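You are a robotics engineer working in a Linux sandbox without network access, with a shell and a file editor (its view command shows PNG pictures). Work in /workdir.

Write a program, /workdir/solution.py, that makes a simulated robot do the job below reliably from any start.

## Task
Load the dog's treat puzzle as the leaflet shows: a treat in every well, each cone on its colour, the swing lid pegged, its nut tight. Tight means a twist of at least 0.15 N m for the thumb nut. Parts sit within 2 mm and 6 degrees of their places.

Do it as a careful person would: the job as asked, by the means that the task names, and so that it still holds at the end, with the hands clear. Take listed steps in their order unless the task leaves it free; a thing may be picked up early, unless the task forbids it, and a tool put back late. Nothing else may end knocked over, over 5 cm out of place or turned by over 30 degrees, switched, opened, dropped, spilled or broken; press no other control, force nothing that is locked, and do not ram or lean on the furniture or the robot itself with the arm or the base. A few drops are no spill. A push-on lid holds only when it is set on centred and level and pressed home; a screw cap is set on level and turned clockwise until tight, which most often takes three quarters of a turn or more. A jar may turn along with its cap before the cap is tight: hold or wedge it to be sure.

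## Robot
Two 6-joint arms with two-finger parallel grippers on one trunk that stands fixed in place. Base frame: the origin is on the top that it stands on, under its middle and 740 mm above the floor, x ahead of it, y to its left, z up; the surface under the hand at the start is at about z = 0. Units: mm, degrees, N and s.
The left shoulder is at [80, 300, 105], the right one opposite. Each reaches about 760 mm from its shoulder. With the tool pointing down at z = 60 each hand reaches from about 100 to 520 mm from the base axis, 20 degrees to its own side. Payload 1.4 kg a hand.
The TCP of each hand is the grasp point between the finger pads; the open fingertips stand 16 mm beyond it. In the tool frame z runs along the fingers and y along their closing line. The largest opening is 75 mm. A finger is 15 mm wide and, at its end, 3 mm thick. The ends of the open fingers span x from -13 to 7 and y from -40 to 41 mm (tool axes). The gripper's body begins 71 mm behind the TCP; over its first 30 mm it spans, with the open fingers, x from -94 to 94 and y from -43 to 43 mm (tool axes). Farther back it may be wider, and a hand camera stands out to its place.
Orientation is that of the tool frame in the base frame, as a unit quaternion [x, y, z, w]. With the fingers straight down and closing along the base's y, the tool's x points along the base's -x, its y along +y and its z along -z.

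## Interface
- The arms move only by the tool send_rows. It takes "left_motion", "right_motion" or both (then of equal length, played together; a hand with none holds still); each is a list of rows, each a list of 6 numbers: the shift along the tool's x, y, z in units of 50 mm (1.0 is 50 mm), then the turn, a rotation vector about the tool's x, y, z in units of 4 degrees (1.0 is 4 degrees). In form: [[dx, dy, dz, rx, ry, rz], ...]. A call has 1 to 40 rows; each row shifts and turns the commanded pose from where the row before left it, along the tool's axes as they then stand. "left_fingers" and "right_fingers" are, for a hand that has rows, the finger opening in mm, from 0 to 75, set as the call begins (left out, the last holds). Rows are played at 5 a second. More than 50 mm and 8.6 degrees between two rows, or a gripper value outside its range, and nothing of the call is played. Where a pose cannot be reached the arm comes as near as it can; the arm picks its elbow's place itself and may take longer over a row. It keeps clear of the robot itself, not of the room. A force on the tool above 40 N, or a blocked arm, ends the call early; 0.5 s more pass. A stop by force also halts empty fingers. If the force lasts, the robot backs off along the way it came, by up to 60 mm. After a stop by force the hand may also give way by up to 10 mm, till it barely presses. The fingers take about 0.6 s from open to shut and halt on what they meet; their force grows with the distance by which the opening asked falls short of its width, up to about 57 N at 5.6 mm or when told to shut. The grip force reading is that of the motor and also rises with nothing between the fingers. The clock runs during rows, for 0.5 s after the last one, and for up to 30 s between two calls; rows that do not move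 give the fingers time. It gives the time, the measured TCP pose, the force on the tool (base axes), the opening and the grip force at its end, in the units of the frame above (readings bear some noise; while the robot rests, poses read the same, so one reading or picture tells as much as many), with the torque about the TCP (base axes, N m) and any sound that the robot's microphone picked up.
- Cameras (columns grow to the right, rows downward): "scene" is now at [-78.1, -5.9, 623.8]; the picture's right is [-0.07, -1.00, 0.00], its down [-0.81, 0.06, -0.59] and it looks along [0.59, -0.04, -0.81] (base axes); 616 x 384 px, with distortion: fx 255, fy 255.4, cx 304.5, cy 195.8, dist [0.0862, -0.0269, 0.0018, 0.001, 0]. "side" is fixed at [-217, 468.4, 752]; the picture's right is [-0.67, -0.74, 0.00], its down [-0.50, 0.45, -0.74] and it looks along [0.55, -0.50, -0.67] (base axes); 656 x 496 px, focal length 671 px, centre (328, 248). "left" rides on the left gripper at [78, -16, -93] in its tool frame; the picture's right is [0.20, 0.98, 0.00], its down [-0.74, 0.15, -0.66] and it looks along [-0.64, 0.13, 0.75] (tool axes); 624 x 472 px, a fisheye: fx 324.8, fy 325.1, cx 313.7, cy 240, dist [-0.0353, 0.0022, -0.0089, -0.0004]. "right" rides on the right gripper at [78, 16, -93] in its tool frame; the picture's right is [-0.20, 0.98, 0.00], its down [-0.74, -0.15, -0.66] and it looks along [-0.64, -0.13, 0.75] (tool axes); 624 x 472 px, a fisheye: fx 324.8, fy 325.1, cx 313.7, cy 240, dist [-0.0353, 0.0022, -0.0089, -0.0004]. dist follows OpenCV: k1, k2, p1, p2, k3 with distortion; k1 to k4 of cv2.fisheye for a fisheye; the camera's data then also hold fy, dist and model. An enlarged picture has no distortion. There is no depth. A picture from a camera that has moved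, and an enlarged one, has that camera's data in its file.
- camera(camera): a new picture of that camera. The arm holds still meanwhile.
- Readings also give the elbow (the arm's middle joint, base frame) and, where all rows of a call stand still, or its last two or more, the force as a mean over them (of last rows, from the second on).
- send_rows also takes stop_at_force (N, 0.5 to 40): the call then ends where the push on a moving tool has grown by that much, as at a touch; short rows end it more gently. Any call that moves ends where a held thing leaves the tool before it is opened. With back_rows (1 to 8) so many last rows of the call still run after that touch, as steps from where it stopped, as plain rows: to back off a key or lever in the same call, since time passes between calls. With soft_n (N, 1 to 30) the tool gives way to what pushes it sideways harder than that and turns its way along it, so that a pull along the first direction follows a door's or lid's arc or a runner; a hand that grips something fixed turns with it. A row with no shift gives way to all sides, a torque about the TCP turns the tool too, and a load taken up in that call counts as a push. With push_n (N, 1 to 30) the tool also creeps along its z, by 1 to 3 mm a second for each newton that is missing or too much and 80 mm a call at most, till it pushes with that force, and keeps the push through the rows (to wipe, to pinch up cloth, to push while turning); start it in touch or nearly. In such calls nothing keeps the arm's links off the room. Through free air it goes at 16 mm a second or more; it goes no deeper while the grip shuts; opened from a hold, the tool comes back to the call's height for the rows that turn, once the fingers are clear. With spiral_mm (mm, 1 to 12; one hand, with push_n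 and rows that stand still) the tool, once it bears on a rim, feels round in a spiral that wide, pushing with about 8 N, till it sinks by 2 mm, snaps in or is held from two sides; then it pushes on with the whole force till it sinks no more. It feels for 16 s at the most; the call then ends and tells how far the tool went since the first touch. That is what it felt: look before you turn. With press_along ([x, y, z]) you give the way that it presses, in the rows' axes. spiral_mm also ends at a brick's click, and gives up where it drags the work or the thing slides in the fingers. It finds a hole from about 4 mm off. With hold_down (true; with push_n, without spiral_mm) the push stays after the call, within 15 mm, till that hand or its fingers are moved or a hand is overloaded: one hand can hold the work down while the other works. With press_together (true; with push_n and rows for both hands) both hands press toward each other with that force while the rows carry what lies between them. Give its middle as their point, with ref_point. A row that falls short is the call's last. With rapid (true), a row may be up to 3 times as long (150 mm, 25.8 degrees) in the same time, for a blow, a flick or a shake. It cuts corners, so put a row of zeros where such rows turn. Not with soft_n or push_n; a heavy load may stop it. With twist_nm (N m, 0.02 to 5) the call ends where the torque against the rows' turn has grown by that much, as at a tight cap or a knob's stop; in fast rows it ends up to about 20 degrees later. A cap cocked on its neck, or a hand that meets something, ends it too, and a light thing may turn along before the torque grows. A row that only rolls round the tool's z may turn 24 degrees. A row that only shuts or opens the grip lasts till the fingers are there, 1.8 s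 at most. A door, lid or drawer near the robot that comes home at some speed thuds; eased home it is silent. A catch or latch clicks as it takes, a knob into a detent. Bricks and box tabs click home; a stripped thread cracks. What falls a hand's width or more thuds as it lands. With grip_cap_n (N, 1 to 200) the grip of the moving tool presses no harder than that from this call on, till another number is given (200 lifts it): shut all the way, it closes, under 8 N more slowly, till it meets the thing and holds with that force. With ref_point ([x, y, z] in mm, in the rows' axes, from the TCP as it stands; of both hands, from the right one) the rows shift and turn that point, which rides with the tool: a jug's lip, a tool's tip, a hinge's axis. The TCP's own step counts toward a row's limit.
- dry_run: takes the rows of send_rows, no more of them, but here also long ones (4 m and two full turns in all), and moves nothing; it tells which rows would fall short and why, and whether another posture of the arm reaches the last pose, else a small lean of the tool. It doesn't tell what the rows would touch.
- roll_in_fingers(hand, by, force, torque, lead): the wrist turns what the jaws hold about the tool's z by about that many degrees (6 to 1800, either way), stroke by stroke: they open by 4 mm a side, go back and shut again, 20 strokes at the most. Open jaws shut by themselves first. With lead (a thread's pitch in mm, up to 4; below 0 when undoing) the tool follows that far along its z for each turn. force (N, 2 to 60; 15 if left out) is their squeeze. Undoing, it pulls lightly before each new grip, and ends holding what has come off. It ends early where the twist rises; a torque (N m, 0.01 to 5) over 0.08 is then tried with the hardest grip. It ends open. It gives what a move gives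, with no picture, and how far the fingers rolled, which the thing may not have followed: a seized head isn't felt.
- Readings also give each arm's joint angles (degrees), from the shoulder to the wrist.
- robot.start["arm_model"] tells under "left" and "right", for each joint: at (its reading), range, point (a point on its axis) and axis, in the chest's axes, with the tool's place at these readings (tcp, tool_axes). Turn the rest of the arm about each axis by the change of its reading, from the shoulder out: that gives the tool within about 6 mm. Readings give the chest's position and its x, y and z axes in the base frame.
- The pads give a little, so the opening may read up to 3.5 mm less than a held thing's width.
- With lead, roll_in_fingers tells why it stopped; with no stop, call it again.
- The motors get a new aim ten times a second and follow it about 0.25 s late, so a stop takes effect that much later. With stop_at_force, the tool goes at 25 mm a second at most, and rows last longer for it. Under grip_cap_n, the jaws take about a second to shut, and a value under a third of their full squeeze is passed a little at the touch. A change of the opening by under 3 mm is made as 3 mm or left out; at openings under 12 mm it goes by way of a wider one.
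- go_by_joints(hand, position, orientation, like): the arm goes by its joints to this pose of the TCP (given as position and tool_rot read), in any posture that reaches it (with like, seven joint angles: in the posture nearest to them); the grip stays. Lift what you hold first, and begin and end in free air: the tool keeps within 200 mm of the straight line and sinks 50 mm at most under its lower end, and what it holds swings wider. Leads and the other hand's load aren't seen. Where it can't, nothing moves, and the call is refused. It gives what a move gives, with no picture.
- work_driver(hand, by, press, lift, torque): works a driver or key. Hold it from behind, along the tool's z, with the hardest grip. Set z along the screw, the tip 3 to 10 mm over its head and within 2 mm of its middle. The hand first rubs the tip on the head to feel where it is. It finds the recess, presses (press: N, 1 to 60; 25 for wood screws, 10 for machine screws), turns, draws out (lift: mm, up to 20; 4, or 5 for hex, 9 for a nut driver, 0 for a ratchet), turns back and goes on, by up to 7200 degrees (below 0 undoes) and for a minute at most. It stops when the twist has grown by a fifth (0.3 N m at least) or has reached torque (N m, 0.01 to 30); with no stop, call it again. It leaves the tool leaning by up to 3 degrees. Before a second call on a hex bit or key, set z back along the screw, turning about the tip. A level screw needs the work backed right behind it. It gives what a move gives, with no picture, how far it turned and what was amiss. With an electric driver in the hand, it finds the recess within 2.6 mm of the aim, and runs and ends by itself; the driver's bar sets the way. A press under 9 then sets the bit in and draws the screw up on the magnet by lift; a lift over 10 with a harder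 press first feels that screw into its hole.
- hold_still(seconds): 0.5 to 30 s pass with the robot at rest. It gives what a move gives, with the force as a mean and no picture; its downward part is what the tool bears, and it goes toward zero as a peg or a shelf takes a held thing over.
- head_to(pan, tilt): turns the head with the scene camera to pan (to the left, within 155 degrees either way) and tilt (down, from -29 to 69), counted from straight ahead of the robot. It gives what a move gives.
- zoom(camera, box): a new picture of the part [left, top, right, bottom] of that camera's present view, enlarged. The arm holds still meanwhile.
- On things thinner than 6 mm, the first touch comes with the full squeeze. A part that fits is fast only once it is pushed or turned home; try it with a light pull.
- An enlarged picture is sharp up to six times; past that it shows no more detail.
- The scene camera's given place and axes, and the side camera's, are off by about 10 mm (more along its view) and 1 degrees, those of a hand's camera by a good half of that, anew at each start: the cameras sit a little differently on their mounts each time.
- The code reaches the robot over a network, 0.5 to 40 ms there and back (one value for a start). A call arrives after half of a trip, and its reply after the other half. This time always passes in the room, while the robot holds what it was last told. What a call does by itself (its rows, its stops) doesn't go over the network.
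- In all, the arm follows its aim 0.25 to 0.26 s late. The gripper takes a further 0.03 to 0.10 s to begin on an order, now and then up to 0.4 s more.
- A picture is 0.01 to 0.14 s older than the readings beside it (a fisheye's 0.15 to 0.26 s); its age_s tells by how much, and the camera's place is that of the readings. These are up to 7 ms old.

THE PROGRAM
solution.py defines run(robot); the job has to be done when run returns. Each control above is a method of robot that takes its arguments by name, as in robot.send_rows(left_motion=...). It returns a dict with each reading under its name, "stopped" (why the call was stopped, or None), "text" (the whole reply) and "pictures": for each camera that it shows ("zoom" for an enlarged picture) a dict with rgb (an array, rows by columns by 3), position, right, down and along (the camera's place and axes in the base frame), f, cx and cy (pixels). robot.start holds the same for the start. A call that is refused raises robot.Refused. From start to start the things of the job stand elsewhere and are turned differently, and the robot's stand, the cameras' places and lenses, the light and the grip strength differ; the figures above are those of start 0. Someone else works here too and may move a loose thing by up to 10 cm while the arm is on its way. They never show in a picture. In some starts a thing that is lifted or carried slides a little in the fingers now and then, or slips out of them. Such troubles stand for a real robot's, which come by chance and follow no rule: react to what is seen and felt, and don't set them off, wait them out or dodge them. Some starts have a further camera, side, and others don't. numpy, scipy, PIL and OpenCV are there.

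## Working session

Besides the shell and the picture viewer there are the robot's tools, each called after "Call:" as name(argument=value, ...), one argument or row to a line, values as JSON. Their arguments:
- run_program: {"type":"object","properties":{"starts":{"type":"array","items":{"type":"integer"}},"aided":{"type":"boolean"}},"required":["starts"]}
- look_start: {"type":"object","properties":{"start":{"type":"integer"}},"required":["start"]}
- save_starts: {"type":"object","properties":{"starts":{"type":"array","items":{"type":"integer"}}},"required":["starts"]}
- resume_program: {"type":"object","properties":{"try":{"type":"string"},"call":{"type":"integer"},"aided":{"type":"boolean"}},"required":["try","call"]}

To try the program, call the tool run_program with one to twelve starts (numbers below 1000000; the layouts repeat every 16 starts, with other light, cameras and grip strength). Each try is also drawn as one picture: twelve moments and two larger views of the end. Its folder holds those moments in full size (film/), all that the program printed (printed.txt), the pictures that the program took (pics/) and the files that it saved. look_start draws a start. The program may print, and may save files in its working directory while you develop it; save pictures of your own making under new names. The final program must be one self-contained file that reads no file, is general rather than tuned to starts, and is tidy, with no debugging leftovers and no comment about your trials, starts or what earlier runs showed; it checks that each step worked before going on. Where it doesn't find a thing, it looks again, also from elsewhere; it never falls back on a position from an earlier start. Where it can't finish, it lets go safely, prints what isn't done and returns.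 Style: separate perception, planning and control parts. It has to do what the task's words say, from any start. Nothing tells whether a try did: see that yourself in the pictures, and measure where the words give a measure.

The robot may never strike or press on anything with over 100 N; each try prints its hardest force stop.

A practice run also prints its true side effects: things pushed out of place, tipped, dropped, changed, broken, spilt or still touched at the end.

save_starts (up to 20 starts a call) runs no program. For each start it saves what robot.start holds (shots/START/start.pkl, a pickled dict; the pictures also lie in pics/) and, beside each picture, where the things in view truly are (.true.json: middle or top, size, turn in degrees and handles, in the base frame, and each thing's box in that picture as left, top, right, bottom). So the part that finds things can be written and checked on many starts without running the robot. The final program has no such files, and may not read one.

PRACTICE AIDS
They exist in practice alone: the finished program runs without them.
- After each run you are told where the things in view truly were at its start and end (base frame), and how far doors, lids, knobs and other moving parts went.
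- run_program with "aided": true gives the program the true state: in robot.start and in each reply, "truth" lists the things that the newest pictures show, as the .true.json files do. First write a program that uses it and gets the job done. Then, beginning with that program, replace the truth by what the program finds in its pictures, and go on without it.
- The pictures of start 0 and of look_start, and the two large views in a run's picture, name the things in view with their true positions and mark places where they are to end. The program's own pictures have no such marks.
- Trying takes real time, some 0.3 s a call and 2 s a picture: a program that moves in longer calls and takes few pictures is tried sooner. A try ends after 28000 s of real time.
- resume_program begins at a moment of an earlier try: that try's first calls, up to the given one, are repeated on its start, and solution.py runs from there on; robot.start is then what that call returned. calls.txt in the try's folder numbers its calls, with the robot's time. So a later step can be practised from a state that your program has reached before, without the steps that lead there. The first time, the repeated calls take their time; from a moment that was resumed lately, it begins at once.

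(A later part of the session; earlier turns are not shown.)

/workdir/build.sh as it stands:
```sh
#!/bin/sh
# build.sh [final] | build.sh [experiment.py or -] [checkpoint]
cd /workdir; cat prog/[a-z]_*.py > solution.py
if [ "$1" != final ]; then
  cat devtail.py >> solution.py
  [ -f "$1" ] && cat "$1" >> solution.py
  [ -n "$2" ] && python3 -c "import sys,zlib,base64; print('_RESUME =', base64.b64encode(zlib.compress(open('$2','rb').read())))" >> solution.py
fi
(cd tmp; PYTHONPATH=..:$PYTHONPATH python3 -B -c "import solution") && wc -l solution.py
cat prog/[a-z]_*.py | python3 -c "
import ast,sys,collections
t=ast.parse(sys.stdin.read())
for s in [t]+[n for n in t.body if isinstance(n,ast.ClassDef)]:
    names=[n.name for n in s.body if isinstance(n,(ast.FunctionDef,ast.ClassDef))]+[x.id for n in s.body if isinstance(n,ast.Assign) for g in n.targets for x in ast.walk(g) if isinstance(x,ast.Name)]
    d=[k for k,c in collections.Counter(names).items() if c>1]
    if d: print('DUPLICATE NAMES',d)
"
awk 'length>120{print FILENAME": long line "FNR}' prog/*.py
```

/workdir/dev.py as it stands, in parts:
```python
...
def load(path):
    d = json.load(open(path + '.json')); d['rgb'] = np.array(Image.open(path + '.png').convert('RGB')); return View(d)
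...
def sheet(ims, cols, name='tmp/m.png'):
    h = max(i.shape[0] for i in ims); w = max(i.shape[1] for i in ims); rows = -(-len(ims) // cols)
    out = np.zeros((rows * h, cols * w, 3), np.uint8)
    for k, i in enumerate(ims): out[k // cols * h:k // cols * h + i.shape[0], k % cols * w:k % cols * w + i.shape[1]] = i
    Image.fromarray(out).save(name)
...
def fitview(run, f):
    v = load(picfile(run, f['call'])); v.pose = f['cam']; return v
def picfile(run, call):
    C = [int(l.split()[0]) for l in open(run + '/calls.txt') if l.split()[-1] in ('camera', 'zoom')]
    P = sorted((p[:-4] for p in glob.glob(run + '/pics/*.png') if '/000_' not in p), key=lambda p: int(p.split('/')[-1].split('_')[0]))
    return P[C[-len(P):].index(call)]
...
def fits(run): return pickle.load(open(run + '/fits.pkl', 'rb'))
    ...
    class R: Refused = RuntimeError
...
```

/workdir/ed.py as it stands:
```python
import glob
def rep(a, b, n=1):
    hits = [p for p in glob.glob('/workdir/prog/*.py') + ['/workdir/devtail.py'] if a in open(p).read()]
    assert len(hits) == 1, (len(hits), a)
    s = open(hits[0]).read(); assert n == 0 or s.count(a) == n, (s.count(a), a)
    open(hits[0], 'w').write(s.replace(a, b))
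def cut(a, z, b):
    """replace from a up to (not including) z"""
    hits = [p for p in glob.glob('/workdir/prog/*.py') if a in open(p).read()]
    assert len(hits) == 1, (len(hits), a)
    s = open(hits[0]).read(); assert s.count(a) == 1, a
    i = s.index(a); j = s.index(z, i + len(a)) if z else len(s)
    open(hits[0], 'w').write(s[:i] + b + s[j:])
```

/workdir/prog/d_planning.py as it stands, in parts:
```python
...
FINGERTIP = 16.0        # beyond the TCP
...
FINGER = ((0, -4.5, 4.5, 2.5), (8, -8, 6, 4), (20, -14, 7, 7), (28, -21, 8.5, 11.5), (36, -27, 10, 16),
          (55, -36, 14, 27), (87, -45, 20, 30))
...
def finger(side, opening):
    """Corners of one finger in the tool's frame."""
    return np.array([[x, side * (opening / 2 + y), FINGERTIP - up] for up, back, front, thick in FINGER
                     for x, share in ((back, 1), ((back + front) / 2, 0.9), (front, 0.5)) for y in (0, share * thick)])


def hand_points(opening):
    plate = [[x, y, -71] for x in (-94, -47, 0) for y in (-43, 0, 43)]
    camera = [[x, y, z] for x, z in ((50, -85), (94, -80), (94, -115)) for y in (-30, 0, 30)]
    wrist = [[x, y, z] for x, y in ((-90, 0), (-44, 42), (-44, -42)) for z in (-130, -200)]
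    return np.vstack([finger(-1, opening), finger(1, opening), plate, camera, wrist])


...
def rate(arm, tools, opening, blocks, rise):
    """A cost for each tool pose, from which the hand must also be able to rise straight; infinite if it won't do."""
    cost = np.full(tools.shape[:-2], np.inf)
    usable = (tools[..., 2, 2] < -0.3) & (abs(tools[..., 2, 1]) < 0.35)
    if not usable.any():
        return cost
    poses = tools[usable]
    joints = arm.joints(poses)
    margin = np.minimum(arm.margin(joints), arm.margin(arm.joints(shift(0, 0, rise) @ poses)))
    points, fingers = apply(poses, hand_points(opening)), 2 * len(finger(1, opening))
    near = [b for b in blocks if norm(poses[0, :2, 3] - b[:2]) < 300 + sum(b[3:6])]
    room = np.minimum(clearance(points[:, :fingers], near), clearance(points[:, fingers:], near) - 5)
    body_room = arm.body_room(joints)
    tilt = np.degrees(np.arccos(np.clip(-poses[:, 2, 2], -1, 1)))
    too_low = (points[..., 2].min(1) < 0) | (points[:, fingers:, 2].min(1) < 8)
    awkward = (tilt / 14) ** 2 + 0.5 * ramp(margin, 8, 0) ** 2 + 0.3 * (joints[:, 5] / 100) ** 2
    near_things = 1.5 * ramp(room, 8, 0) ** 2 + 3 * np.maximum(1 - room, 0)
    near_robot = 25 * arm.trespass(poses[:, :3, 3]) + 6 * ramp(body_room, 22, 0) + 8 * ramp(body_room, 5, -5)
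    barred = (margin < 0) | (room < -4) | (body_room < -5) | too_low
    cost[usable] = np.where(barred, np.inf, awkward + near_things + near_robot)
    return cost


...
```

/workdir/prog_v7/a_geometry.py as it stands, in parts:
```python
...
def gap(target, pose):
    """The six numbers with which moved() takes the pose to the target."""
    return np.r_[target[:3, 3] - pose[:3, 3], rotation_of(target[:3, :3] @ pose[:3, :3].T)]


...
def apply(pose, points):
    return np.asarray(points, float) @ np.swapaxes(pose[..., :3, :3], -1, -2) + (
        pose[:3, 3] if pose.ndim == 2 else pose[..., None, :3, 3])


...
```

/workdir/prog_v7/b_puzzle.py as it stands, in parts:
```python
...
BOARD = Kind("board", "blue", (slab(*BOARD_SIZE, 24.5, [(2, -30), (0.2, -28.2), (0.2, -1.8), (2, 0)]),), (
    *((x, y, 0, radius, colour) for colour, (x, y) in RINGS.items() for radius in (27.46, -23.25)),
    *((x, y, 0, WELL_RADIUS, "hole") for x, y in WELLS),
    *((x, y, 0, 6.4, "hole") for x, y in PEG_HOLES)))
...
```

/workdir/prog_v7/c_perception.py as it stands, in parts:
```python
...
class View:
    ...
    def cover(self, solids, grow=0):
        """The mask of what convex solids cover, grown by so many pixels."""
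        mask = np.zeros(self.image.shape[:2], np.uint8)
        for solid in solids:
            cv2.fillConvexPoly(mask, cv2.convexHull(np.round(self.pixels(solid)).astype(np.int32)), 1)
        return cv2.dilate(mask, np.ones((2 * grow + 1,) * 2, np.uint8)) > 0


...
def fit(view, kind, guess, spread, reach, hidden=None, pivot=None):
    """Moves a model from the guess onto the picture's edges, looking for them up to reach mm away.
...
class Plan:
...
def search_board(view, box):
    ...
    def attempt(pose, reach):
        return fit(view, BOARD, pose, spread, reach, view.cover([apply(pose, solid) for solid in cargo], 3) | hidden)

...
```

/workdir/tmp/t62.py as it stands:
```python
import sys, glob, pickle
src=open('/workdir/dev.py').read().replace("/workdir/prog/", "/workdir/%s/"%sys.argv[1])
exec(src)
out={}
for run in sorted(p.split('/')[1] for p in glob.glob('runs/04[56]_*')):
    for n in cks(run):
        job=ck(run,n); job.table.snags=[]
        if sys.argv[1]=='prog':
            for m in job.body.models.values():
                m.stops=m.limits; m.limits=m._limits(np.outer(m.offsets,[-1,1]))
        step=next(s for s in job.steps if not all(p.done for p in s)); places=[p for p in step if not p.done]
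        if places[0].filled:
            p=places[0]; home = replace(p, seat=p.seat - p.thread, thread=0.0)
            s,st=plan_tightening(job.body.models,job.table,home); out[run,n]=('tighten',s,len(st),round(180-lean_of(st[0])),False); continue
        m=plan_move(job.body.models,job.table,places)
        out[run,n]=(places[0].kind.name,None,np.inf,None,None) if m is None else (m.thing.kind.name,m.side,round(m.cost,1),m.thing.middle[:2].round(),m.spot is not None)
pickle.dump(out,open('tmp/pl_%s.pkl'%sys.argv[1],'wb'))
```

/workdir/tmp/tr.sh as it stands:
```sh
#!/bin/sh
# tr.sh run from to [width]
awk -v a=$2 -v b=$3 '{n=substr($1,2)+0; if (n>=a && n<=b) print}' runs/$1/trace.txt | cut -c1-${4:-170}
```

View /workdir/runs/056_start152/film.png

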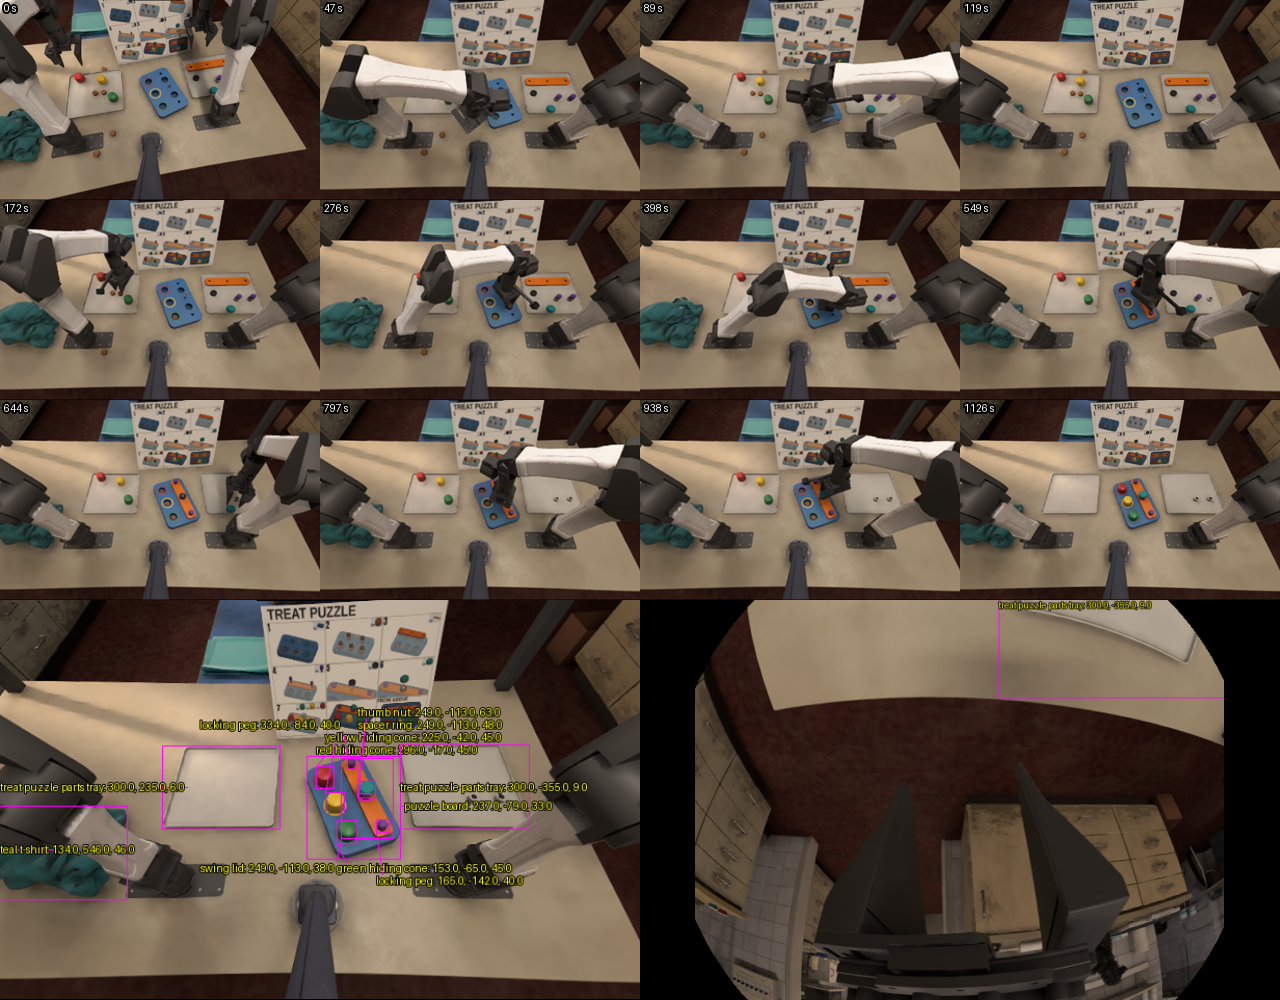

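```bash
cd /workdir; tmp/tr.sh 056_start152 209 268 200 | grep "settle"; sed -n 209,270p runs/056_start152/calls.txt | awk '{printf "%s:%s ", $1, $NF}'; echo; cat tmp/t33.py; cat > tmp/t63.py <<'E'
from dev import *
ims=[cv2.resize(np.uint8(255*(load(picfile('runs/'+r,c)).image/255)**.8),(468,354)) for r,c in [('056_start152',218),('056_start152',227),('056_start152',251),('056_start152',266),('056_start135',32),('056_start135',47),('056_start135',53),('056_start135',59)]]
sheet(ims,4)
E
PYTHONPATH=.:$PYTHONPATH python3 tmp/t63.py
```

```text
[225 347s] settle [ 0.1  2.1 -0.1  0.6  0.1  0.1] trim [-0.  -0.   0.   1.4  0.2  0.1]
[231 360s] settle [-0.3  1.5 -0.6  0.5 -0.  -0.1] trim [-0.1  0.1 -0.1  1.5  0.2  0.1]
[237 374s] settle [-0.3  1.6 -0.2  0.5  0.1  0.1] trim [-0.2 -0.   0.4  1.5  0.2  0.1]
[243 388s] settle [-0.4  1.7 -0.8  0.3  0.3  0. ] trim [-0.3  0.3  0.3  1.5 -0.1  0.2]
[249 401s] settle [-0.1  0.3 -0.4  0.2 -0.2 -0.3] trim [-0.2  0.2  0.6  1.4 -0.   0.3]
[255 415s] settle [ 0.1  0.3 -0.9  0.1  0.1  0.1] trim [-0.3  0.5  0.4  1.5 -0.2  0.4]
[260 425s] settle [ 0.1  0.1 -1.3  0.1  0.   0.1] trim [-0.4  0.9  0.3  1.5 -0.6  0.4]
209:send_rows 210:dry_run 211:send_rows 212:send_rows 213:dry_run 214:go_by_joints 215:send_rows 216:send_rows 217:zoom 218:camera 219:send_rows 220:send_rows 221:send_rows 222:send_rows 223:send_rows 224:send_rows 225:send_rows 226:zoom 227:camera 228:send_rows 229:send_rows 230:send_rows 231:send_rows 232:zoom 233:camera 234:send_rows 235:send_rows 236:send_rows 237:send_rows 238:zoom 239:camera 240:send_rows 241:send_rows 242:send_rows 243:send_rows 244:zoom 245:camera 246:send_rows 247:send_rows 248:send_rows 249:send_rows 250:zoom 251:camera 252:send_rows 253:send_rows 254:send_rows 255:send_rows 256:zoom 257:camera 258:send_rows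 259:send_rows 260:send_rows 261:zoom 262:camera 263:send_rows 264:send_rows 265:send_rows 266:camera 267:zoom 268:send_rows 269:send_rows 270:go_by_joints 
exec(open('dev.py').read())
ims=[]
for a in sys.argv[1:]:
    r,c=a.split(':'); im=np.array(Image.open(picfile('runs/'+r,int(c))+'.png').convert('RGB')); s=500/max(im.shape[:2]); ims.append(cv2.resize(im,None,fx=s,fy=s,interpolation=cv2.INTER_AREA))
sheet(ims,3)
```

View /workdir/tmp/m.png

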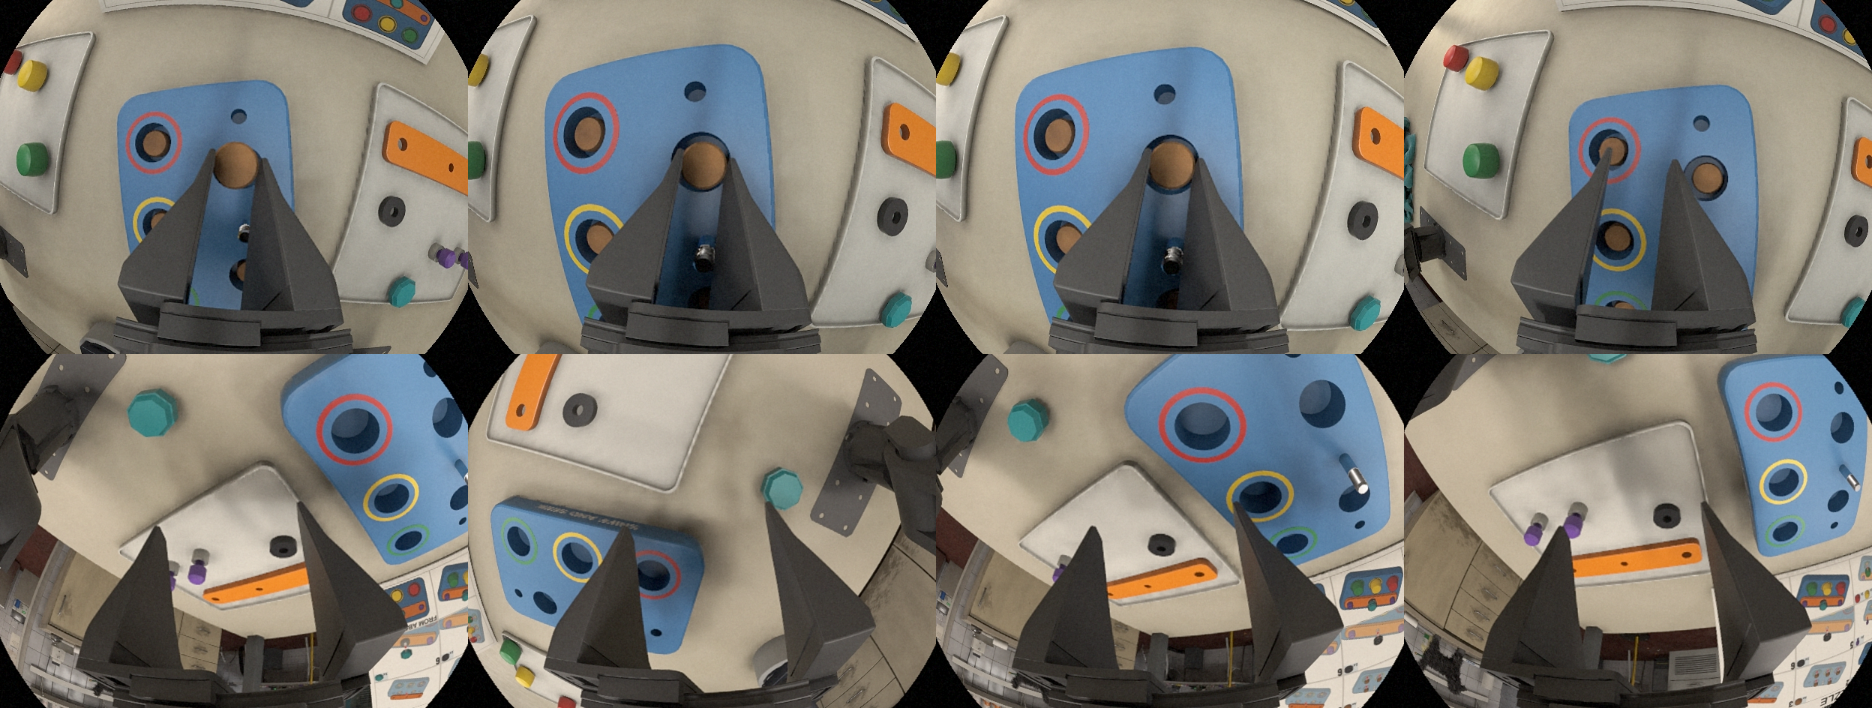

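```bash
cd /workdir; sed -n 1,275p prog/c_perception.py
```

```text
# ======================================================================================================================
# Perception
# ======================================================================================================================

# hue, its tolerance, the least saturation and the usual one
COLOURS = {"blue": (212, 16, 0.22, 0.55), "red": (2, 11, 0.33, 0.75), "yellow": (46, 11, 0.48, 0.85),
           "green": (125, 32, 0.2, 0.62), "brown": (28, 8, 0.44, 0.6), "orange": (24, 9, 0.55, 0.87),
           "purple": (270, 28, 0.25, 0.62), "teal": (180, 14, 0.3, 0.78)}
CONTRASTS = {"red": (1, 0, -1), "yellow": (0.7, 0.3, -1), "green": (0, 1, -1)}
SAMPLE = 0.5        # pixels between the samples across an edge
MIRRORED = 0.45     # credit for an edge of the wrong colour, as a glossy flank mirrors what is around it

# How far a fit may stray from its guess: along x, y and z, and about them
UNKNOWN = (20, 20, 20, 4, 4, 10)
ON_LEVEL = (20, 20, 1.0, 0.15, 0.15, 10)
SEATED = (20, 20, 0.1, 0.05, 0.05, 30)
SQUARE = (20, 20, 1.5, 0.2, 0.2, 30)
LEANING = (20, 20, 4, 8, 8, 30)
GRIPPED = (1.5, 0.5, 1.0, 0.5, 1.0, 1.5)
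SLID = (6, 1, 6, 2, 12, 4)


class View:
    """A picture with its lens and its camera's pose."""

    def __init__(self, picture):
        self.image = np.asarray(picture["rgb"], np.float32)
        self.focal = np.array([picture["f"], picture.get("fy", picture["f"])], float)
        self.centre = np.array([picture["cx"], picture["cy"]]) - 0.5
        self.fisheye = picture.get("model") == "fisheye"
        self.distortion = picture.get("dist")
        self.pose = pose_of([picture["right"], picture["down"], picture["along"]], picture["position"])
        self.size = np.array(self.image.shape[1::-1])

    @property
    def eye(self):
        return self.pose[:3, 3]

    def _bend(self, xy):
        if self.distortion is None:
            return xy
        if self.fisheye:
            square = np.minimum(norm(xy), 1.45)[..., None] ** 2
            return xy * np.polyval([*self.distortion[3::-1], 1], square)
        k1, k2, p1, p2, k3 = self.distortion
        square = np.minimum(norm(xy) ** 2, 3)[..., None]
        return xy * np.polyval([k3, k2, k1, 1], square) + square * [p2, p1] + 2 * xy * (xy @ [p2, p1])[..., None]

    def pixels(self, points):
        local = (np.asarray(points, float) - self.eye) @ self.pose[:3, :3]
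        if self.fisheye:
            xy = unit(local[..., :2]) * np.arctan2(norm(local[..., :2]), local[..., 2])[..., None]
        else:
            xy = np.clip(local[..., :2] / np.maximum(local[..., 2:], 1e-6), -9, 9)
        return self._bend(xy) * self.focal + self.centre

    def rays(self, pixels):
        bent = (np.asarray(pixels, float) - self.centre) / self.focal
        xy = bent.copy()
        for _ in range(15):
            xy += 0.8 * (bent - self._bend(xy))
        depth = np.ones_like(xy[..., :1])
        if self.fisheye:
            xy, depth = unit(xy) * np.sin(norm(xy))[..., None], np.cos(norm(xy))[..., None]
        return unit(np.concatenate([xy, depth], -1)) @ self.pose[:3, :3].T

    def on_level(self, pixels, z):
        rays = self.rays(pixels)
        return self.eye + rays * ((z - self.eye[2]) / np.minimum(rays[..., 2:], -1e-3))

    def scale(self, point):
        """Pixels per mm at a point."""
        return self.focal[0] / norm(point - self.eye)

    def inside(self, pixels, border=5):
        return np.all((pixels > border) & (pixels < self.size - 1 - border), -1)

    def sample(self, pixels):
        at = pixels.astype(np.float32)
        return cv2.remap(self.image, at[..., 0], at[..., 1], cv2.INTER_LINEAR)

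    def cover(self, solids, grow=0):
        """The mask of what convex solids cover, grown by so many pixels."""
        mask = np.zeros(self.image.shape[:2], np.uint8)
        for solid in solids:
            cv2.fillConvexPoly(mask, cv2.convexHull(np.round(self.pixels(solid)).astype(np.int32)), 1)
        return cv2.dilate(mask, np.ones((2 * grow + 1,) * 2, np.uint8)) > 0


def hsv(rgb):
    return np.moveaxis(cv2.cvtColor(np.asarray(rgb, np.float32) / 255, cv2.COLOR_RGB2HSV), -1, 0)


def likeness(rgb, colour):
    """From 0 to 1, how much each pixel is of that colour."""
    hue, saturation, value = hsv(rgb)
    if colour == "black":
        return ramp(value, 0.36, 0.26) * ramp(value * saturation, 0.1, 0.06)
    middle, width, least, _ = COLOURS[colour]
    return (ramp(abs(wrap(hue - middle)), width + 3, width - 3) * ramp(saturation, least - 0.05, least + 0.05)
            * ramp(value, 0.04, 0.09))


# ---------------------------------------------------------------------------------------------- models fitted to edges

def ahead(rows, pixels):
    return np.roll(rows, -round(pixels / SAMPLE), axis=1)


def slope(rows):
    return gaussian_filter1d(rows, 0.85 / SAMPLE, axis=1, order=1) / SAMPLE


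def outline_strength(rows, colour):
    """How steep and how credible an edge from the colour out to anything else is, along each row of pixels."""
    if colour == "black":
        steep, colourless = slope(rows).mean(2), ramp(np.ptp(ahead(rows, -3), axis=2), 30, 18)
        return steep, steep / (rows.mean(2) + 15) / 0.04, np.maximum(colourless, MIRRORED)
    hue, saturation, value = hsv(gaussian_filter1d(rows, 0.8 / SAMPLE, axis=1))
    middle, _, _, usual = COLOURS[colour]
    off = abs(saturation * value / (value + 0.02) * np.exp(1j * np.radians(hue - middle)) / usual - 1)
    steep = norm(slope(rows))
    inner, outer = ahead(off, -2.5), ahead(off, 2.5)
    outermost = 0.4 + 0.6 * ramp(off[:, -4:].mean(1, keepdims=True) - outer, 0.3, 0.1)
    gate = ramp(outer - inner, 0.05, 0.2) * ramp(inner, 1.1, 0.85) * outermost
    return steep, steep / (rows.mean(2) + 25) / 0.04, np.maximum(gate, MIRRORED * (colour != "blue"))


def circle_strength(rows, colour, feature):
    """The same for an edge from a hole or a printed ring out to a top of the colour."""
    like = likeness(rows, colour)
    bright = rows[..., 2 if colour == "blue" else 0]
    if feature == "hole":
        steep, inner = slope(bright), like if colour == "blue" else np.ones_like(like)
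    else:
        steep = -slope(rows @ np.float32(CONTRASTS[feature]))
        inner = np.maximum(likeness(rows, feature), 0.6 * (1 - like))
    return steep, steep / (ahead(bright, 2.5) + 10) / 0.05, ahead(like, 2.5) * ahead(inner, -2)


def find_edges(view, pixels, normals, reach, strength):
    """How far along each normal the best edge lies, and what it counts for: 0 if there is none."""
    steps = np.arange(-reach - 4, reach + 4.01, SAMPLE)
    line = pixels[:, None] + normals[:, None] * steps[:, None]
    across = normals[:, None, ::-1] * [-0.8, 0.8]
    steep, contrast, gate = strength(sum(view.sample(line + k * across) for k in (-1, 0, 1)) / 3)
    before, after = ahead(steep, -SAMPLE), ahead(steep, SAMPLE)
    score = np.minimum(contrast, 1 + 0.03 * contrast) * gate * ((steep >= before) & (steep > after))
    score = score * (abs(steps) <= reach) * (1 - 0.4 * abs(steps) / reach)
    best = np.arange(len(pixels)), score.argmax(1)
    peak = 0.5 * (before - after)[best] / np.minimum((before - 2 * steep + after)[best], -1e-6)
    worth = (score[best] > 0.3) * np.where(gate[best] == MIRRORED, 0.7, 1)
    return steps[best[1]] + SAMPLE * np.clip(peak, -1, 1), worth


def outline(view, pose, solids):
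    """Points on the outline of convex solids, each with a neighbour along it and one toward the inside."""
    eye, corners = apply(inv(pose), view.eye), np.vstack(solids)
    forward = unit(np.clip(eye, corners.min(0), corners.max(0)) - eye)
    right = unit(np.cross(np.eye(3)[abs(forward).argmin()], forward))

    def flat(points):
        local = (points - eye) @ np.array([right, np.cross(forward, right), forward]).T
        return np.float32(1000 * local[:, :2] / np.maximum(local[:, 2:], 1))

    hulls = [solid[cv2.convexHull(flat(solid), returnPoints=False).ravel()] for solid in solids]
    out = []
    for hull in hulls:
        loop = np.vstack([hull, hull[:1]])
        run = np.r_[0, np.cumsum(norm(np.diff(loop, axis=0)))]
        count = int(11 * np.sqrt(run[-1]))
        at = (np.arange(count) + 0.5) / count * run[-1]
        edge = np.searchsorted(run, at) - 1
        along = loop[edge + 1] - loop[edge]
        points = loop[edge] + along * ((at - run[edge]) / np.diff(run)[edge])[:, None]
        free = np.ones(count, bool)
        for other in (flat(other) for other in hulls if other is not hull):
            free &= [cv2.pointPolygonTest(other, point.tolist(), True) < -2 for point in flat(points)]
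        out.append(np.stack([points, points + 0.1 * unit(along), points + 0.02 * (hull.mean(0) - points)])[:, free])
    return np.concatenate(out, 1)


def circle(x, y, z, radius):
    """The same three sets of points for a circle; with a radius below 0 its outside counts as the inside."""
    out = lathed([(1, 0)], int(20 + abs(radius)))
    points = out * abs(radius) + [x, y, z]
    return np.stack([points, points + 0.1 * np.cross(UP, out), points - 0.1 * np.sign(radius) * out])


def match_edges(view, kind, pose, reach, hidden=None):
    """Model points with the pixel, normal and worth of the edge found for each, and how many were looked for."""
    groups = [(circle(*where), partial(circle_strength, colour=kind.colour, feature=feature))
              for *where, feature in kind.circles]
    if kind.solids:
        groups.append((outline(view, pose, kind.solids), partial(outline_strength, colour=kind.colour)))
    found, sought = [np.zeros((0, 8))], 0
    for points, strength in groups:
        pixels, along, inward = view.pixels(apply(pose, points))
        normals = unit((along - pixels)[:, ::-1] * [1, -1])
        normals *= np.sign(np.sum(normals * (pixels - inward), 1))[:, None]
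        seen = view.inside(pixels)
        if hidden is not None:
            seen[seen] = ~hidden[tuple(np.round(pixels[seen]).astype(int).T[::-1])]
        if seen.any():
            offset, worth = find_edges(view, pixels[seen], normals[seen], reach, strength)
            edges = pixels[seen] + offset[:, None] * normals[seen]
            found.append(np.c_[points[0, seen], edges, normals[seen], worth][worth > 0])
            sought += seen.sum()
    return np.vstack(found), sought


@dataclass
class Fit:
    pose: np.ndarray
    edges: float    # edge points that agree with the pose
    share: float    # their share of those looked for

    @property
    def merit(self):
        return self.share * np.sqrt(self.edges)


def fit(view, kind, guess, spread, reach, hidden=None, pivot=None):
    """Moves a model from the guess onto the picture's edges, looking for them up to reach mm away.

    The spreads hold for shifts along and turns about the axes of the pivot, by default the table's at its middle."""
    pivot = shift(Thing(kind, guess).middle) if pivot is None else pivot
    scale = view.scale(pivot[:3, 3])
    local, x = inv(pivot) @ guess, np.zeros(6)
    finest = max(2.5, 0.5 * scale)
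    widest = max(finest, reach * scale)
    for reach in np.geomspace(widest, finest, 3 + int(1.5 * np.log2(widest / finest))):
        found, sought = match_edges(view, kind, pivot @ nudge(x) @ local, reach, hidden)

        def misses(x):
            expected = view.pixels(apply(pivot @ nudge(x) @ local, found[:, :3]))
            return np.sum((expected - found[:, 3:5]) * found[:, 5:7], 1)

        x, left = solve(misses, spread, scale=0.4 * reach, start=x, rounds=4)
    edges = found[abs(left) < max(0.8, 0.25 * scale), 7].sum()
    return Fit(pivot @ nudge(x) @ local, edges, edges / max(sought, 1))


def best_fit(view, kind, trials, hidden, pivot=None, least=0.55):
    """The pose from the best of the trials (guess, spread, reach); a later one has to be clearly better."""
    best = Fit(None, 0, 0.0)
    for trial in trials:
        result = fit(view, kind, *trial, hidden, pivot)
        best = result if result.merit > 1.1 * best.merit else best
        if best.share > 0.9 and best.edges >= 40:
            break
    return best.pose if best.share >= least and best.edges >= 25 else None


# ------------------------------------------------------------------------------------------------ searching the table

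class Plan:
    """A picture as seen from above on one level, within a box (x from, x to, y from, y to)."""
    CELL = 2.5

    def __init__(self, view, box, z):
        self.z = z
        self.x, self.y = np.meshgrid(np.arange(*box[:2], self.CELL), np.arange(*box[2:], self.CELL), indexing="ij")
        pixels = view.pixels(np.dstack([self.x, self.y, np.full_like(self.x, z)]))
        self.image, self.seen = view.sample(pixels), view.inside(pixels)

    def within(self, pose, size):
        return in_rectangle(np.dstack([self.x, self.y, self.x * 0]), pose, size)

    def search(self, layers, template, radius, yaws, allowed=True):
        """The pose at which template(u, v), one weight for each layer, scores best."""
        half = int(radius / self.CELL)
        grid = np.dstack(np.mgrid[-half:half + 1, -half:half + 1]) * self.CELL
        layers = [np.pad(np.float32(layer * self.seen), half) for layer in layers]
        best = None, -np.inf
```

```bash
cd /workdir; sed -n 275,460p prog/c_perception.py; grep -c "locate_board NONE" runs/04[56]_*/trace.txt runs/056_*/trace.txt | grep -v ":0"
```

```text
        best = None, -np.inf
        for yaw in yaws:
            weights = template(*np.moveaxis(grid @ about("z", yaw)[:2, :2], -1, 0))
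            score = sum(cv2.matchTemplate(layer, np.float32(weight), cv2.TM_CCORR)
                        for layer, weight in zip(layers, weights))
            at = np.unravel_index(np.where(allowed, score, -np.inf).argmax(), score.shape)
            if score[at] > best[1]:
                best = shift(self.x[at], self.y[at], self.z) @ about("z", yaw), score[at]
        return best[0]


def search_board(view, box):
    plan = Plan(view, box, BOARD_TOP)
    blue, brightness = likeness(plan.image, "blue"), plan.image[..., 2]
    holes = blue * ramp(brightness / (cv2.morphologyEx(brightness, cv2.MORPH_CLOSE, np.ones((17, 17))) + 1), 0.8, 0.55)
    saturation = np.ptp(plan.image, axis=2) / (plan.image.max(2) + 1)
    pale = (1 - blue) * ramp(plan.image[..., 0], 50, 90) * ramp(saturation, 0.5, 0.4)

    def template(u, v):
        top = (abs(u) < BOARD_SIZE[0] / 2) & (abs(v) < BOARD_SIZE[1] / 2)
        wells = sum(np.hypot(u - x, v - y) < WELL_RADIUS for x, y in WELLS)
        lid = (abs(u) < 110) & (abs(v - STUD[1]) < 22)
        return [0.15 * top, -0.25 * top, wells, 0.3 * lid,
                *(5.0 * (abs(np.hypot(u - x, v - y) - 25.5) < 3.5) for x, y in RINGS.values())]

    amid_blue = cv2.dilate(cv2.blur(blue, (3, 3)), np.ones((21, 21)))
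    layers = [blue, pale, holes, *(amid_blue * likeness(plan.image, colour) for colour in ("orange", *RINGS))]
    return plan.search([cv2.GaussianBlur(layer, (0, 0), 1) for layer in layers], template, 148, np.arange(0, 360, 6))


def search_furniture(view, box, board):
    """The middle of the leaflet's foot, its x pointing away from the robot, and the two trays."""
    plan = Plan(view, box, TRAY_RIM / 2)
    light = cv2.GaussianBlur(np.log(plan.image.mean(2) + 15), (0, 0), 0.7)
    along_x, along_y = np.gradient(light)
    clear = ~plan.within(board @ shift(0, 0, -BOARD_TOP), np.add(BOARD_SIZE, 30))
    busy = ramp(np.hypot(along_x, along_y), 0.01, 0.06) * clear
    ink = clear * ramp(cv2.morphologyEx(light, cv2.MORPH_BLACKHAT, np.ones((9, 9))), 0.1, 0.4)
    pictured = clear * likeness(plan.image, "blue")

    def sheet(u, v):
        wide = abs(v) < LEAFLET_WIDTH / 2
        return [10.0 * wide * (abs(u) < 3), wide * (u > 10) * (u < 150) - 1.0 * wide * (u < 0) * (u > -25),
                wide * (u > 15) * (u < 130) * 0.5 - 2.0 * wide * (u < 5) * (u > -100)]

    leaflet = plan.search([ramp(along_x, 0.005, 0.04) * clear, ink, pictured], sheet, 250, np.arange(-20, 21, 2),
                          (plan.x > board[0, 3]) & (abs(plan.y) < 400))
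    busy *= ~plan.within(leaflet @ shift(250, 0, 0), (510, LEAFLET_WIDTH + 150))

    def rim(u, v):
        out = np.maximum(abs(u) - TRAY_SIZE[0] / 2, abs(v) - TRAY_SIZE[1] / 2)
        return [1.0 * (abs(out + 2) < 4) - 0.5 * (abs(abs(out + 2) - 13) < 4)]

    trays = []
    for _ in range(2):
        trays.append(plan.search([busy], rim, 200, np.arange(0, 180, 2), (plan.x > 150) & (plan.x < 520)))
        busy *= ~plan.within(trays[-1], np.add(TRAY_SIZE, 10))
    return leaflet, trays


def centroid(polygon):
    moments = cv2.moments(polygon)
    return np.float32([moments["m10"], moments["m01"]]) / moments["m00"]


def explain_patch(view, kind, hull, fullness, floor):
    """(agreement, pose) for each way in which a part may rest within the hull of a patch, the likeliest first."""
    readings, spanned = [], cv2.contourArea(hull) + 1
    for lean in kind.rests:
        rest, points = kind.resting(lean), (kind if lean else kind.body).points
        footprint = view.on_level(hull[:, 0], floor + apply(rest, points)[:, 2].mean())
        (x, y), (length, width), yaw = cv2.minAreaRect(np.float32(footprint[:, :2]))
        for spin in range(0, 360, 30) if lean == 90 else [yaw if length > width else yaw + 90]:
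            pose = shift(x, y, floor) @ about("z", spin) @ rest
            expected = cv2.convexHull(np.float32(view.pixels(apply(pose, points))))
            overlap = cv2.intersectConvexConvex(expected + (centroid(hull) - centroid(expected)), hull)[0]
            agreement = overlap / (spanned + cv2.contourArea(expected) - overlap) * fullness
            seen, guessed = view.on_level([centroid(hull), centroid(expected)], floor + kind.waist)
            readings.append((agreement - 0.1 * bool(lean), shift(seen - guessed) @ pose))
    return sorted(readings, key=lambda reading: -reading[0])


def find_parts(view, kind, level):
    """For each patch with a kind's colour and size, the readings that may explain it.

    level(point) is the height of the floor there."""
    mask = np.uint8(likeness(cv2.GaussianBlur(view.image, (0, 0), 1), kind.colour) > 0.5)
    mask = cv2.morphologyEx(mask, cv2.MORPH_OPEN, np.ones((3, 3)))
    _, labels, patches, centres = cv2.connectedComponentsWithStats(mask)
    found = []
    for label, (left, top, wide, high, area) in enumerate(patches):
        if label == 0 or area < 25 or not view.inside(np.array([[left, top], [left + wide, top + high]]), 0).all():
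            continue
        rows, columns = np.nonzero(labels[top:top + high, left:left + wide] == label)
        hull = cv2.convexHull(np.float32(np.c_[columns + left, rows + top]))
        floor = level(view.on_level(centres[label], kind.waist))
        if not 8 < np.ptp(view.on_level(hull[:, 0], floor + kind.waist), axis=0).max() < 2 * np.ptp(kind.points):
            continue
        readings = explain_patch(view, kind, hull, min(1, area / (cv2.contourArea(hull) + 1)), floor)
        if readings[0][0] > 0.4:
            found.append(readings)
    return found


def locate_board(view, guess, spread, hidden=False, cargo=()):
    """The board's pose, near the guess or else up to 150 mm from it; the cargo is the solids that stand on it."""
    def attempt(pose, reach):
        return fit(view, BOARD, pose, spread, reach, view.cover([apply(pose, solid) for solid in cargo], 3) | hidden)

    best = attempt(guess, 6)
    if best.share < 0.65 or best.edges < 80:
        x, y = guess[:2, 3]
        elsewhere = attempt(attempt(search_board(view, (x - 290, x + 290, y - 290, y + 290)), 10).pose, 3)
        best = max(best, attempt(best.pose, 3), elsewhere, key=lambda result: result.merit)
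    return best.pose if best.share >= 0.45 and best.edges >= 60 else None


def locate_resting(view, kind, guesses, hidden):
    """A part that rests squarely in one of the guessed poses, or else leans on something."""
    if kind is NUT:
        guesses = [about_own_upright(guess, angle) for guess in guesses for angle in (0, 15, -15)]
    trials = [(guess, spread, kind.width / 4) for spread in (SQUARE, LEANING) for guess in guesses]
    return best_fit(view, kind.body if kind is PEG and lean_of(guesses[0]) < 30 else kind, trials, hidden, least=0.6)


def lifted(view, thing):
    """The pose of a thing that seems sunk into the table, moved up along the line of sight."""
    sight = view.eye - thing.middle
    return shift(sight / sight[2] * max(0, -apply(thing.pose, thing.kind.body.points)[:, 2].min())) @ thing.pose


def about_own_upright(pose, angle):
    return moved(pose, np.r_[np.zeros(5), angle])


def locate_held(view, kind, guess, pinch, hidden):
    """A part between the fingers; it may have slid along them or swung about the pinch."""
    slides = [(0, 0, 0), (0, 5, 0), (5, 0, 0), (-5, 0, 0), (0, 0, 14), (0, 0, -14)]
    trials = [(pinch @ nudge([x, 0, z, 0, swing, 0]) @ inv(pinch) @ guess, SLID, 5) for x, z, swing in slides]
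    return best_fit(view, kind, [(guess, GRIPPED, 2.5), *trials], hidden, pinch)


def locate_placed(view, place, board, hidden):
    """A part at or near its place, taken to be as low as its seat."""
    guesses = [place.pose(board) @ about("z", angle) for angle in ((0, 15, -15) if place.kind is NUT else [0])]
    return best_fit(view, place.kind.body, [(guess, SEATED, 5) for guess in guesses], hidden)


def well_is_filled(view, place, board):
    """Whether there is as much brown in a well as one treat on its floor shows, and none over its rim."""
    mouth, rim, around = (view.cover([apply(place.pose(board, 0), lathed([(WELL_RADIUS + more, 0)]))])
                          for more in (0, 1.5, 4.5))
    red, _, blue = np.moveaxis(cv2.GaussianBlur(view.image, (0, 0), 1), -1, 0)
    brown = red > 1.3 * blue + 5
    return 0.25 < brown[mouth].mean() < 0.61 and brown[around & ~rim].mean() < 0.05


def lid_offset(view, place, board, hidden):
    """How far the lid's hole is off a peg's place, as the lid may have swung aside."""
    guess = board @ shift(*STUD, 0)
    around = view.cover([apply(place.pose(board, LID.height), lathed([(17, 0)]))])
    result = fit(view, replace(LID, solids=()), guess, (9, 9, 0.01, 0.01, 0.01, 0.01), 9, hidden | ~around)
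    return gap(result.pose, guess)[:3] * (result.edges >= 10)


def find_fingertips(views, mount):
    """The pixels of the open fingertips, from pictures of one hand camera with different backgrounds."""
    brightest = np.max([cv2.GaussianBlur(view.image.max(2), (0, 0), 0.6) for view in views], 0)
    tool, fine, half = views[0].pose @ inv(mount), 4, 48
    tips = []
    for side in (-1, 1):
        guess, beyond = views[0].pixels(apply(tool, [[0, side * 38.5, 16], [0, side * 38.5, 17]]))
        outward, corner = unit(beyond - guess), np.round(guess).astype(int) - half
        patch = brightest[corner[1]:corner[1] + 2 * half, corner[0]:corner[0] + 2 * half]
        patch = cv2.resize(patch, None, fx=fine, fy=fine, interpolation=cv2.INTER_CUBIC)
        _, labels, sizes, _ = cv2.connectedComponentsWithStats(np.uint8(patch < np.percentile(patch, [4, 75]).mean()))
        finger = (np.argwhere(labels == 1 + sizes[1:, 4].argmax())[:, ::-1] + 0.5) / fine - 0.5 + corner
        end = np.sort(finger @ outward)[-6:].mean()
        middle = finger[finger @ outward > end - 3].mean(0)
        tips.append(middle + outward * (end - middle @ outward))
    return np.array(tips)


runs/045_start65/trace.txt:1
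runs/046_start106/trace.txt:2
runs/046_start76/trace.txt:1
runs/046_start87/trace.txt:2
runs/046_start90/trace.txt:1
runs/046_start93/trace.txt:1
runs/056_start135/trace.txt:5
```

```bash
cd /workdir; cat > tmp/t64.py <<'E'
from dev import *
import re
for run in ('045_start65','046_start106','046_start76','046_start87','046_start90','046_start93','056_start135'):
    F=fits('runs/'+run)
    for l in open('runs/%s/trace.txt'%run):
        if 'locate_board NONE' not in l: continue
        c=int(re.match(r'\[(\d+)',l).group(1)); f=[f for f in F if f['call']==c and f['kind']=='board'][0]
        v=fitview('runs/'+run,f); x,y=f['guess'][:2,3]; s=search_board(v,(x-290,x+290,y-290,y+290)); out=[]
        for start in (s,f['guess']):
          for chain in ((10,3),(10,10,3),(16,8,3),(20,10,3),(28,14,3)):
            p=start
            for r in chain: R=fit(v,BOARD,p,f['spread'],r,None); p=R.pose
            out.append('%.2f'%R.share)
          out.append('|')
        print(run,c,f['spread'][2],gap(s,f['guess'])[[0,1,5]].round(),' '.join(out))
E
PYTHONPATH=.:$PYTHONPATH python3 tmp/t64.py
```

```text
045_start65 381 1.0 [217. -42. -24.] 0.06 0.05 0.05 0.05 0.05 | 0.56 0.56 0.56 0.56 0.56 |
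046_start106 30 20 [ 2. -5. -6.] 0.39 0.39 0.39 0.39 0.39 | 0.39 0.39 0.39 0.39 0.39 |
046_start106 51 20 [ 12. -13.  -2.] 0.35 0.35 0.35 0.35 0.35 | 0.29 0.35 0.35 0.35 0.35 |
046_start76 42 20 [272. -30. 169.] 0.09 0.09 0.16 0.16 0.18 | 0.39 0.39 0.39 0.39 0.39 |
046_start87 44 20 [ 0. 40. -4.] 0.18 0.18 0.71 0.71 0.71 | 0.07 0.08 0.07 0.06 0.06 |
046_start87 53 20 [12. -0. -3.] 0.20 0.94 0.94 0.94 0.94 | 0.21 0.21 0.94 0.94 0.94 |
046_start90 30 20 [ 8. -8. -6.] 0.41 0.41 0.41 0.41 0.41 | 0.41 0.41 0.41 0.41 0.41 |
046_start93 8 20 [ 22. -15.   6.] 0.43 0.43 0.43 0.43 0.43 | 0.13 0.15 0.15 0.15 0.43 |
056_start135 32 20 [45. 40. -6.] 0.25 0.26 0.95 0.95 0.95 | 0.05 0.05 0.06 0.05 0.08 |
056_start135 47 20 [-2. 42. -4.] 0.20 0.80 0.81 0.81 0.81 | 0.07 0.07 0.06 0.07 0.08 |
056_start135 53 20 [ 5. -2.  2.] 0.18 0.85 0.85 0.85 0.85 | 0.14 0.17 0.85 0.85 0.85 |
056_start135 59 20 [48. -3.  1.] 0.26 0.95 0.95 0.95 0.95 | 0.11 0.15 0.65 0.65 0.65 |
056_start135 62 20 [25. -3.  1.] 0.22 0.79 0.79 0.79 0.79 | 0.10 0.11 0.11 0.11 0.79 |
```

```bash
cd /workdir; cp -r prog prog_v8; PYTHONPATH=.:$PYTHONPATH python3 - <<'E'
from ed import *
cut('''    def attempt(pose, reach):
''','''    return best.pose if best.share >= 0.45''','''    def attempt(pose, reach, *finer):
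        result = fit(view, BOARD, pose, spread, reach, view.cover([apply(pose, solid) for solid in cargo], 3) | hidden)
        return attempt(result.pose, *finer) if finer else result

    best = attempt(guess, 6)
    if best.share < 0.65 or best.edges < 80:
        x, y = guess[:2, 3]
        elsewhere = search_board(view, (x - 290, x + 290, y - 290, y + 290))
        results = best, attempt(best.pose, 3), attempt(elsewhere, 10, 3), attempt(elsewhere, 16, 8, 3)
        best = max(results, key=lambda result: result.merit)
''')
rep('''def hand_points(opening):
''','''def jaws(opening):
    """Both fingers, and the gap between their backs, which is too narrow to straddle anything."""
    backs = [[back, 0, FINGERTIP - up] for up, back, _, _ in FINGER if up > 30]
    return np.vstack([finger(-1, opening), finger(1, opening), backs])


def hand_points(opening):
''')
rep('np.vstack([finger(-1, opening), finger(1, opening), plate, camera, wrist])','np.vstack([jaws(opening), plate, camera, wrist])')
rep('2 * len(finger(1, opening))','len(jaws(opening))')
E
./build.sh; sed -i "s#runs/04\[56\]_\*#runs/0[45]6_*#; s#if sys.argv\[1\]=='prog':#if run.startswith('046'):#" tmp/t62.py
export OMP_NUM_THREADS=1; (PYTHONPATH=.:$PYTHONPATH timeout 560 python3 tmp/t62.py prog &  PYTHONPATH=.:$PYTHONPATH timeout 560 python3 tmp/t62.py prog_v8; wait); python3 - <<'E'
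import pickle
a=pickle.load(open('/workdir/tmp/pl_prog_v8.pkl','rb')); b=pickle.load(open('/workdir/tmp/pl_prog.pkl','rb'))
print(len(a))
for k in a:
    if abs(a[k][2]-b[k][2])>0.3 or a[k][4]!=b[k][4] or a[k][0]!='tighten' and a[k][2]>4: print(k,a[k],b[k])
E
```

```text
2124 solution.py
365
('046_start102', 420) ('thumb nut', 'right', np.float64(8.9), array([ 148., -243.]), False) ('thumb nut', 'right', np.float64(8.9), array([ 148., -243.]), False)
('046_start107', 140) ('treat', 'left', np.float64(4.9), array([448., 395.]), False) ('treat', 'left', np.float64(4.9), array([448., 395.]), False)
('046_start107', 164) ('treat', 'left', np.float64(5.0), array([448., 395.]), False) ('treat', 'left', np.float64(5.0), array([448., 395.]), False)
('046_start107', 196) ('treat', 'left', np.float64(5.8), array([112., 206.]), False) ('treat', 'left', np.float64(5.8), array([112., 206.]), False)
('046_start107', 227) ('treat', 'left', np.float64(9.1), array([391., 232.]), False) ('treat', 'left', np.float64(9.1), array([391., 232.]), False)
('046_start107', 283) ('treat', 'left', np.float64(9.1), array([391., 232.]), False) ('treat', 'left', np.float64(9.1), array([391., 232.]), False)
('046_start107', 351) ('treat', 'left', np.float64(13.0), array([391., 232.]), False) ('treat', 'left', np.float64(13.0), array([391., 232.]), False)
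('046_start107', 419) ('treat', 'left', np.float64(17.1), array([391., 232.]), False) ('treat', 'left', np.float64(17.1), array([391., 232.]), False)
('046_start107', 495) ('treat', 'right', np.float64(15.0), array([ 394., -416.]), False) ('treat', 'right', np.float64(15.0), array([ 394., -416.]), False)
('046_start107', 551) ('treat', 'left', np.float64(17.3), array([391., 232.]), False) ('treat', 'left', np.float64(17.3), array([391., 232.]), False)
('046_start107', 619) ('treat', 'left', np.float64(21.3), array([391., 232.]), False) ('treat', 'left', np.float64(21.3), array([391., 232.]), False)
('046_start108', 207) ('treat', 'left', np.float64(5.4), array([331., 566.]), False) ('treat', 'left', np.float64(5.4), array([331., 566.]), False)
('046_start108', 420) ('peg', 'left', np.float64(7.0), array([ 309., -185.]), False) ('peg', 'left', np.float64(7.0), array([ 309., -185.]), False)
('046_start120', 166) ('treat', 'left', np.float64(4.5), array([434., 196.]), False) ('treat', 'left', np.float64(4.5), array([434., 196.]), False)
('046_start120', 195) ('treat', 'left', np.float64(12.6), array([  7., 226.]), False) ('treat', 'left', np.float64(12.6), array([  7., 226.]), False)
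('046_start75', 160) ('treat', 'left', np.float64(5.8), array([113., 206.]), False) ('treat', 'left', np.float64(5.8), array([113., 206.]), False)
('046_start75', 190) ('treat', 'left', np.float64(11.3), array([142., 333.]), False) ('treat', 'left', np.float64(11.3), array([142., 333.]), False)
('046_start76', 127) ('treat', 'left', np.float64(21.2), array([ 97., 488.]), False) ('treat', 'left', np.float64(21.2), array([ 97., 488.]), False)
('046_start76', 131) ('treat', 'left', np.float64(4.3), array([ 96., 492.]), False) ('treat', 'left', np.float64(4.3), array([ 96., 492.]), False)
('046_start76', 213) ('treat', 'right', np.float64(40.1), array([ 479., -699.]), False) ('treat', 'right', np.float64(40.1), array([ 479., -699.]), False)
('046_start90', 364) ('peg', 'right', np.float64(5.0), array([142.,  -1.]), False) ('peg', 'right', np.float64(5.0), array([142.,  -1.]), False)
('046_start93', 461) ('thumb nut', 'right', np.float64(14.5), array([ 148., -272.]), False) ('thumb nut', 'right', np.float64(14.5), array([ 148., -272.]), False)
('056_start123', 152) ('treat', 'left', np.float64(5.9), array([113., 207.]), False) ('treat', 'left', np.float64(5.9), array([113., 207.]), False)
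('056_start123', 182) ('treat', 'left', np.float64(11.4), array([142., 334.]), False) ('treat', 'left', np.float64(11.4), array([142., 334.]), False)
('056_start125', 422) ('thumb nut', 'right', np.float64(11.8), array([ 148., -270.]), False) ('thumb nut', 'right', np.float64(11.8), array([ 148., -270.]), False)
('056_start134', 435) ('thumb nut', 'right', np.float64(8.9), array([ 147., -243.]), False) ('thumb nut', 'right', np.float64(8.9), array([ 147., -243.]), False)
('056_start152', 189) ('treat', 'left', np.float64(12.4), array([  7., 226.]), False) ('treat', 'left', np.float64(12.4), array([  7., 226.]), False)
('056_start94', 194) ('treat', None, inf, None, None) ('treat', None, inf, None, None)
('056_start97', 187) ('treat', None, inf, None, None) ('treat', None, inf, None, None)
('056_start97', 235) ('treat', 'left', np.float64(4.6), array([156., 402.]), False) ('treat', 'left', np.float64(4.6), array([156., 402.]), False)
('056_start97', 336) ('peg', 'right', np.float64(4.9), array([ 317., -288.]), False) ('peg', 'right', np.float64(4.9), array([ 317., -288.]), False)
('056_start97', 376) ('peg', 'left', np.float64(13.1), array([ 317., -227.]), False) ('peg', 'left', np.float64(13.1), array([ 317., -227.]), False)
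```

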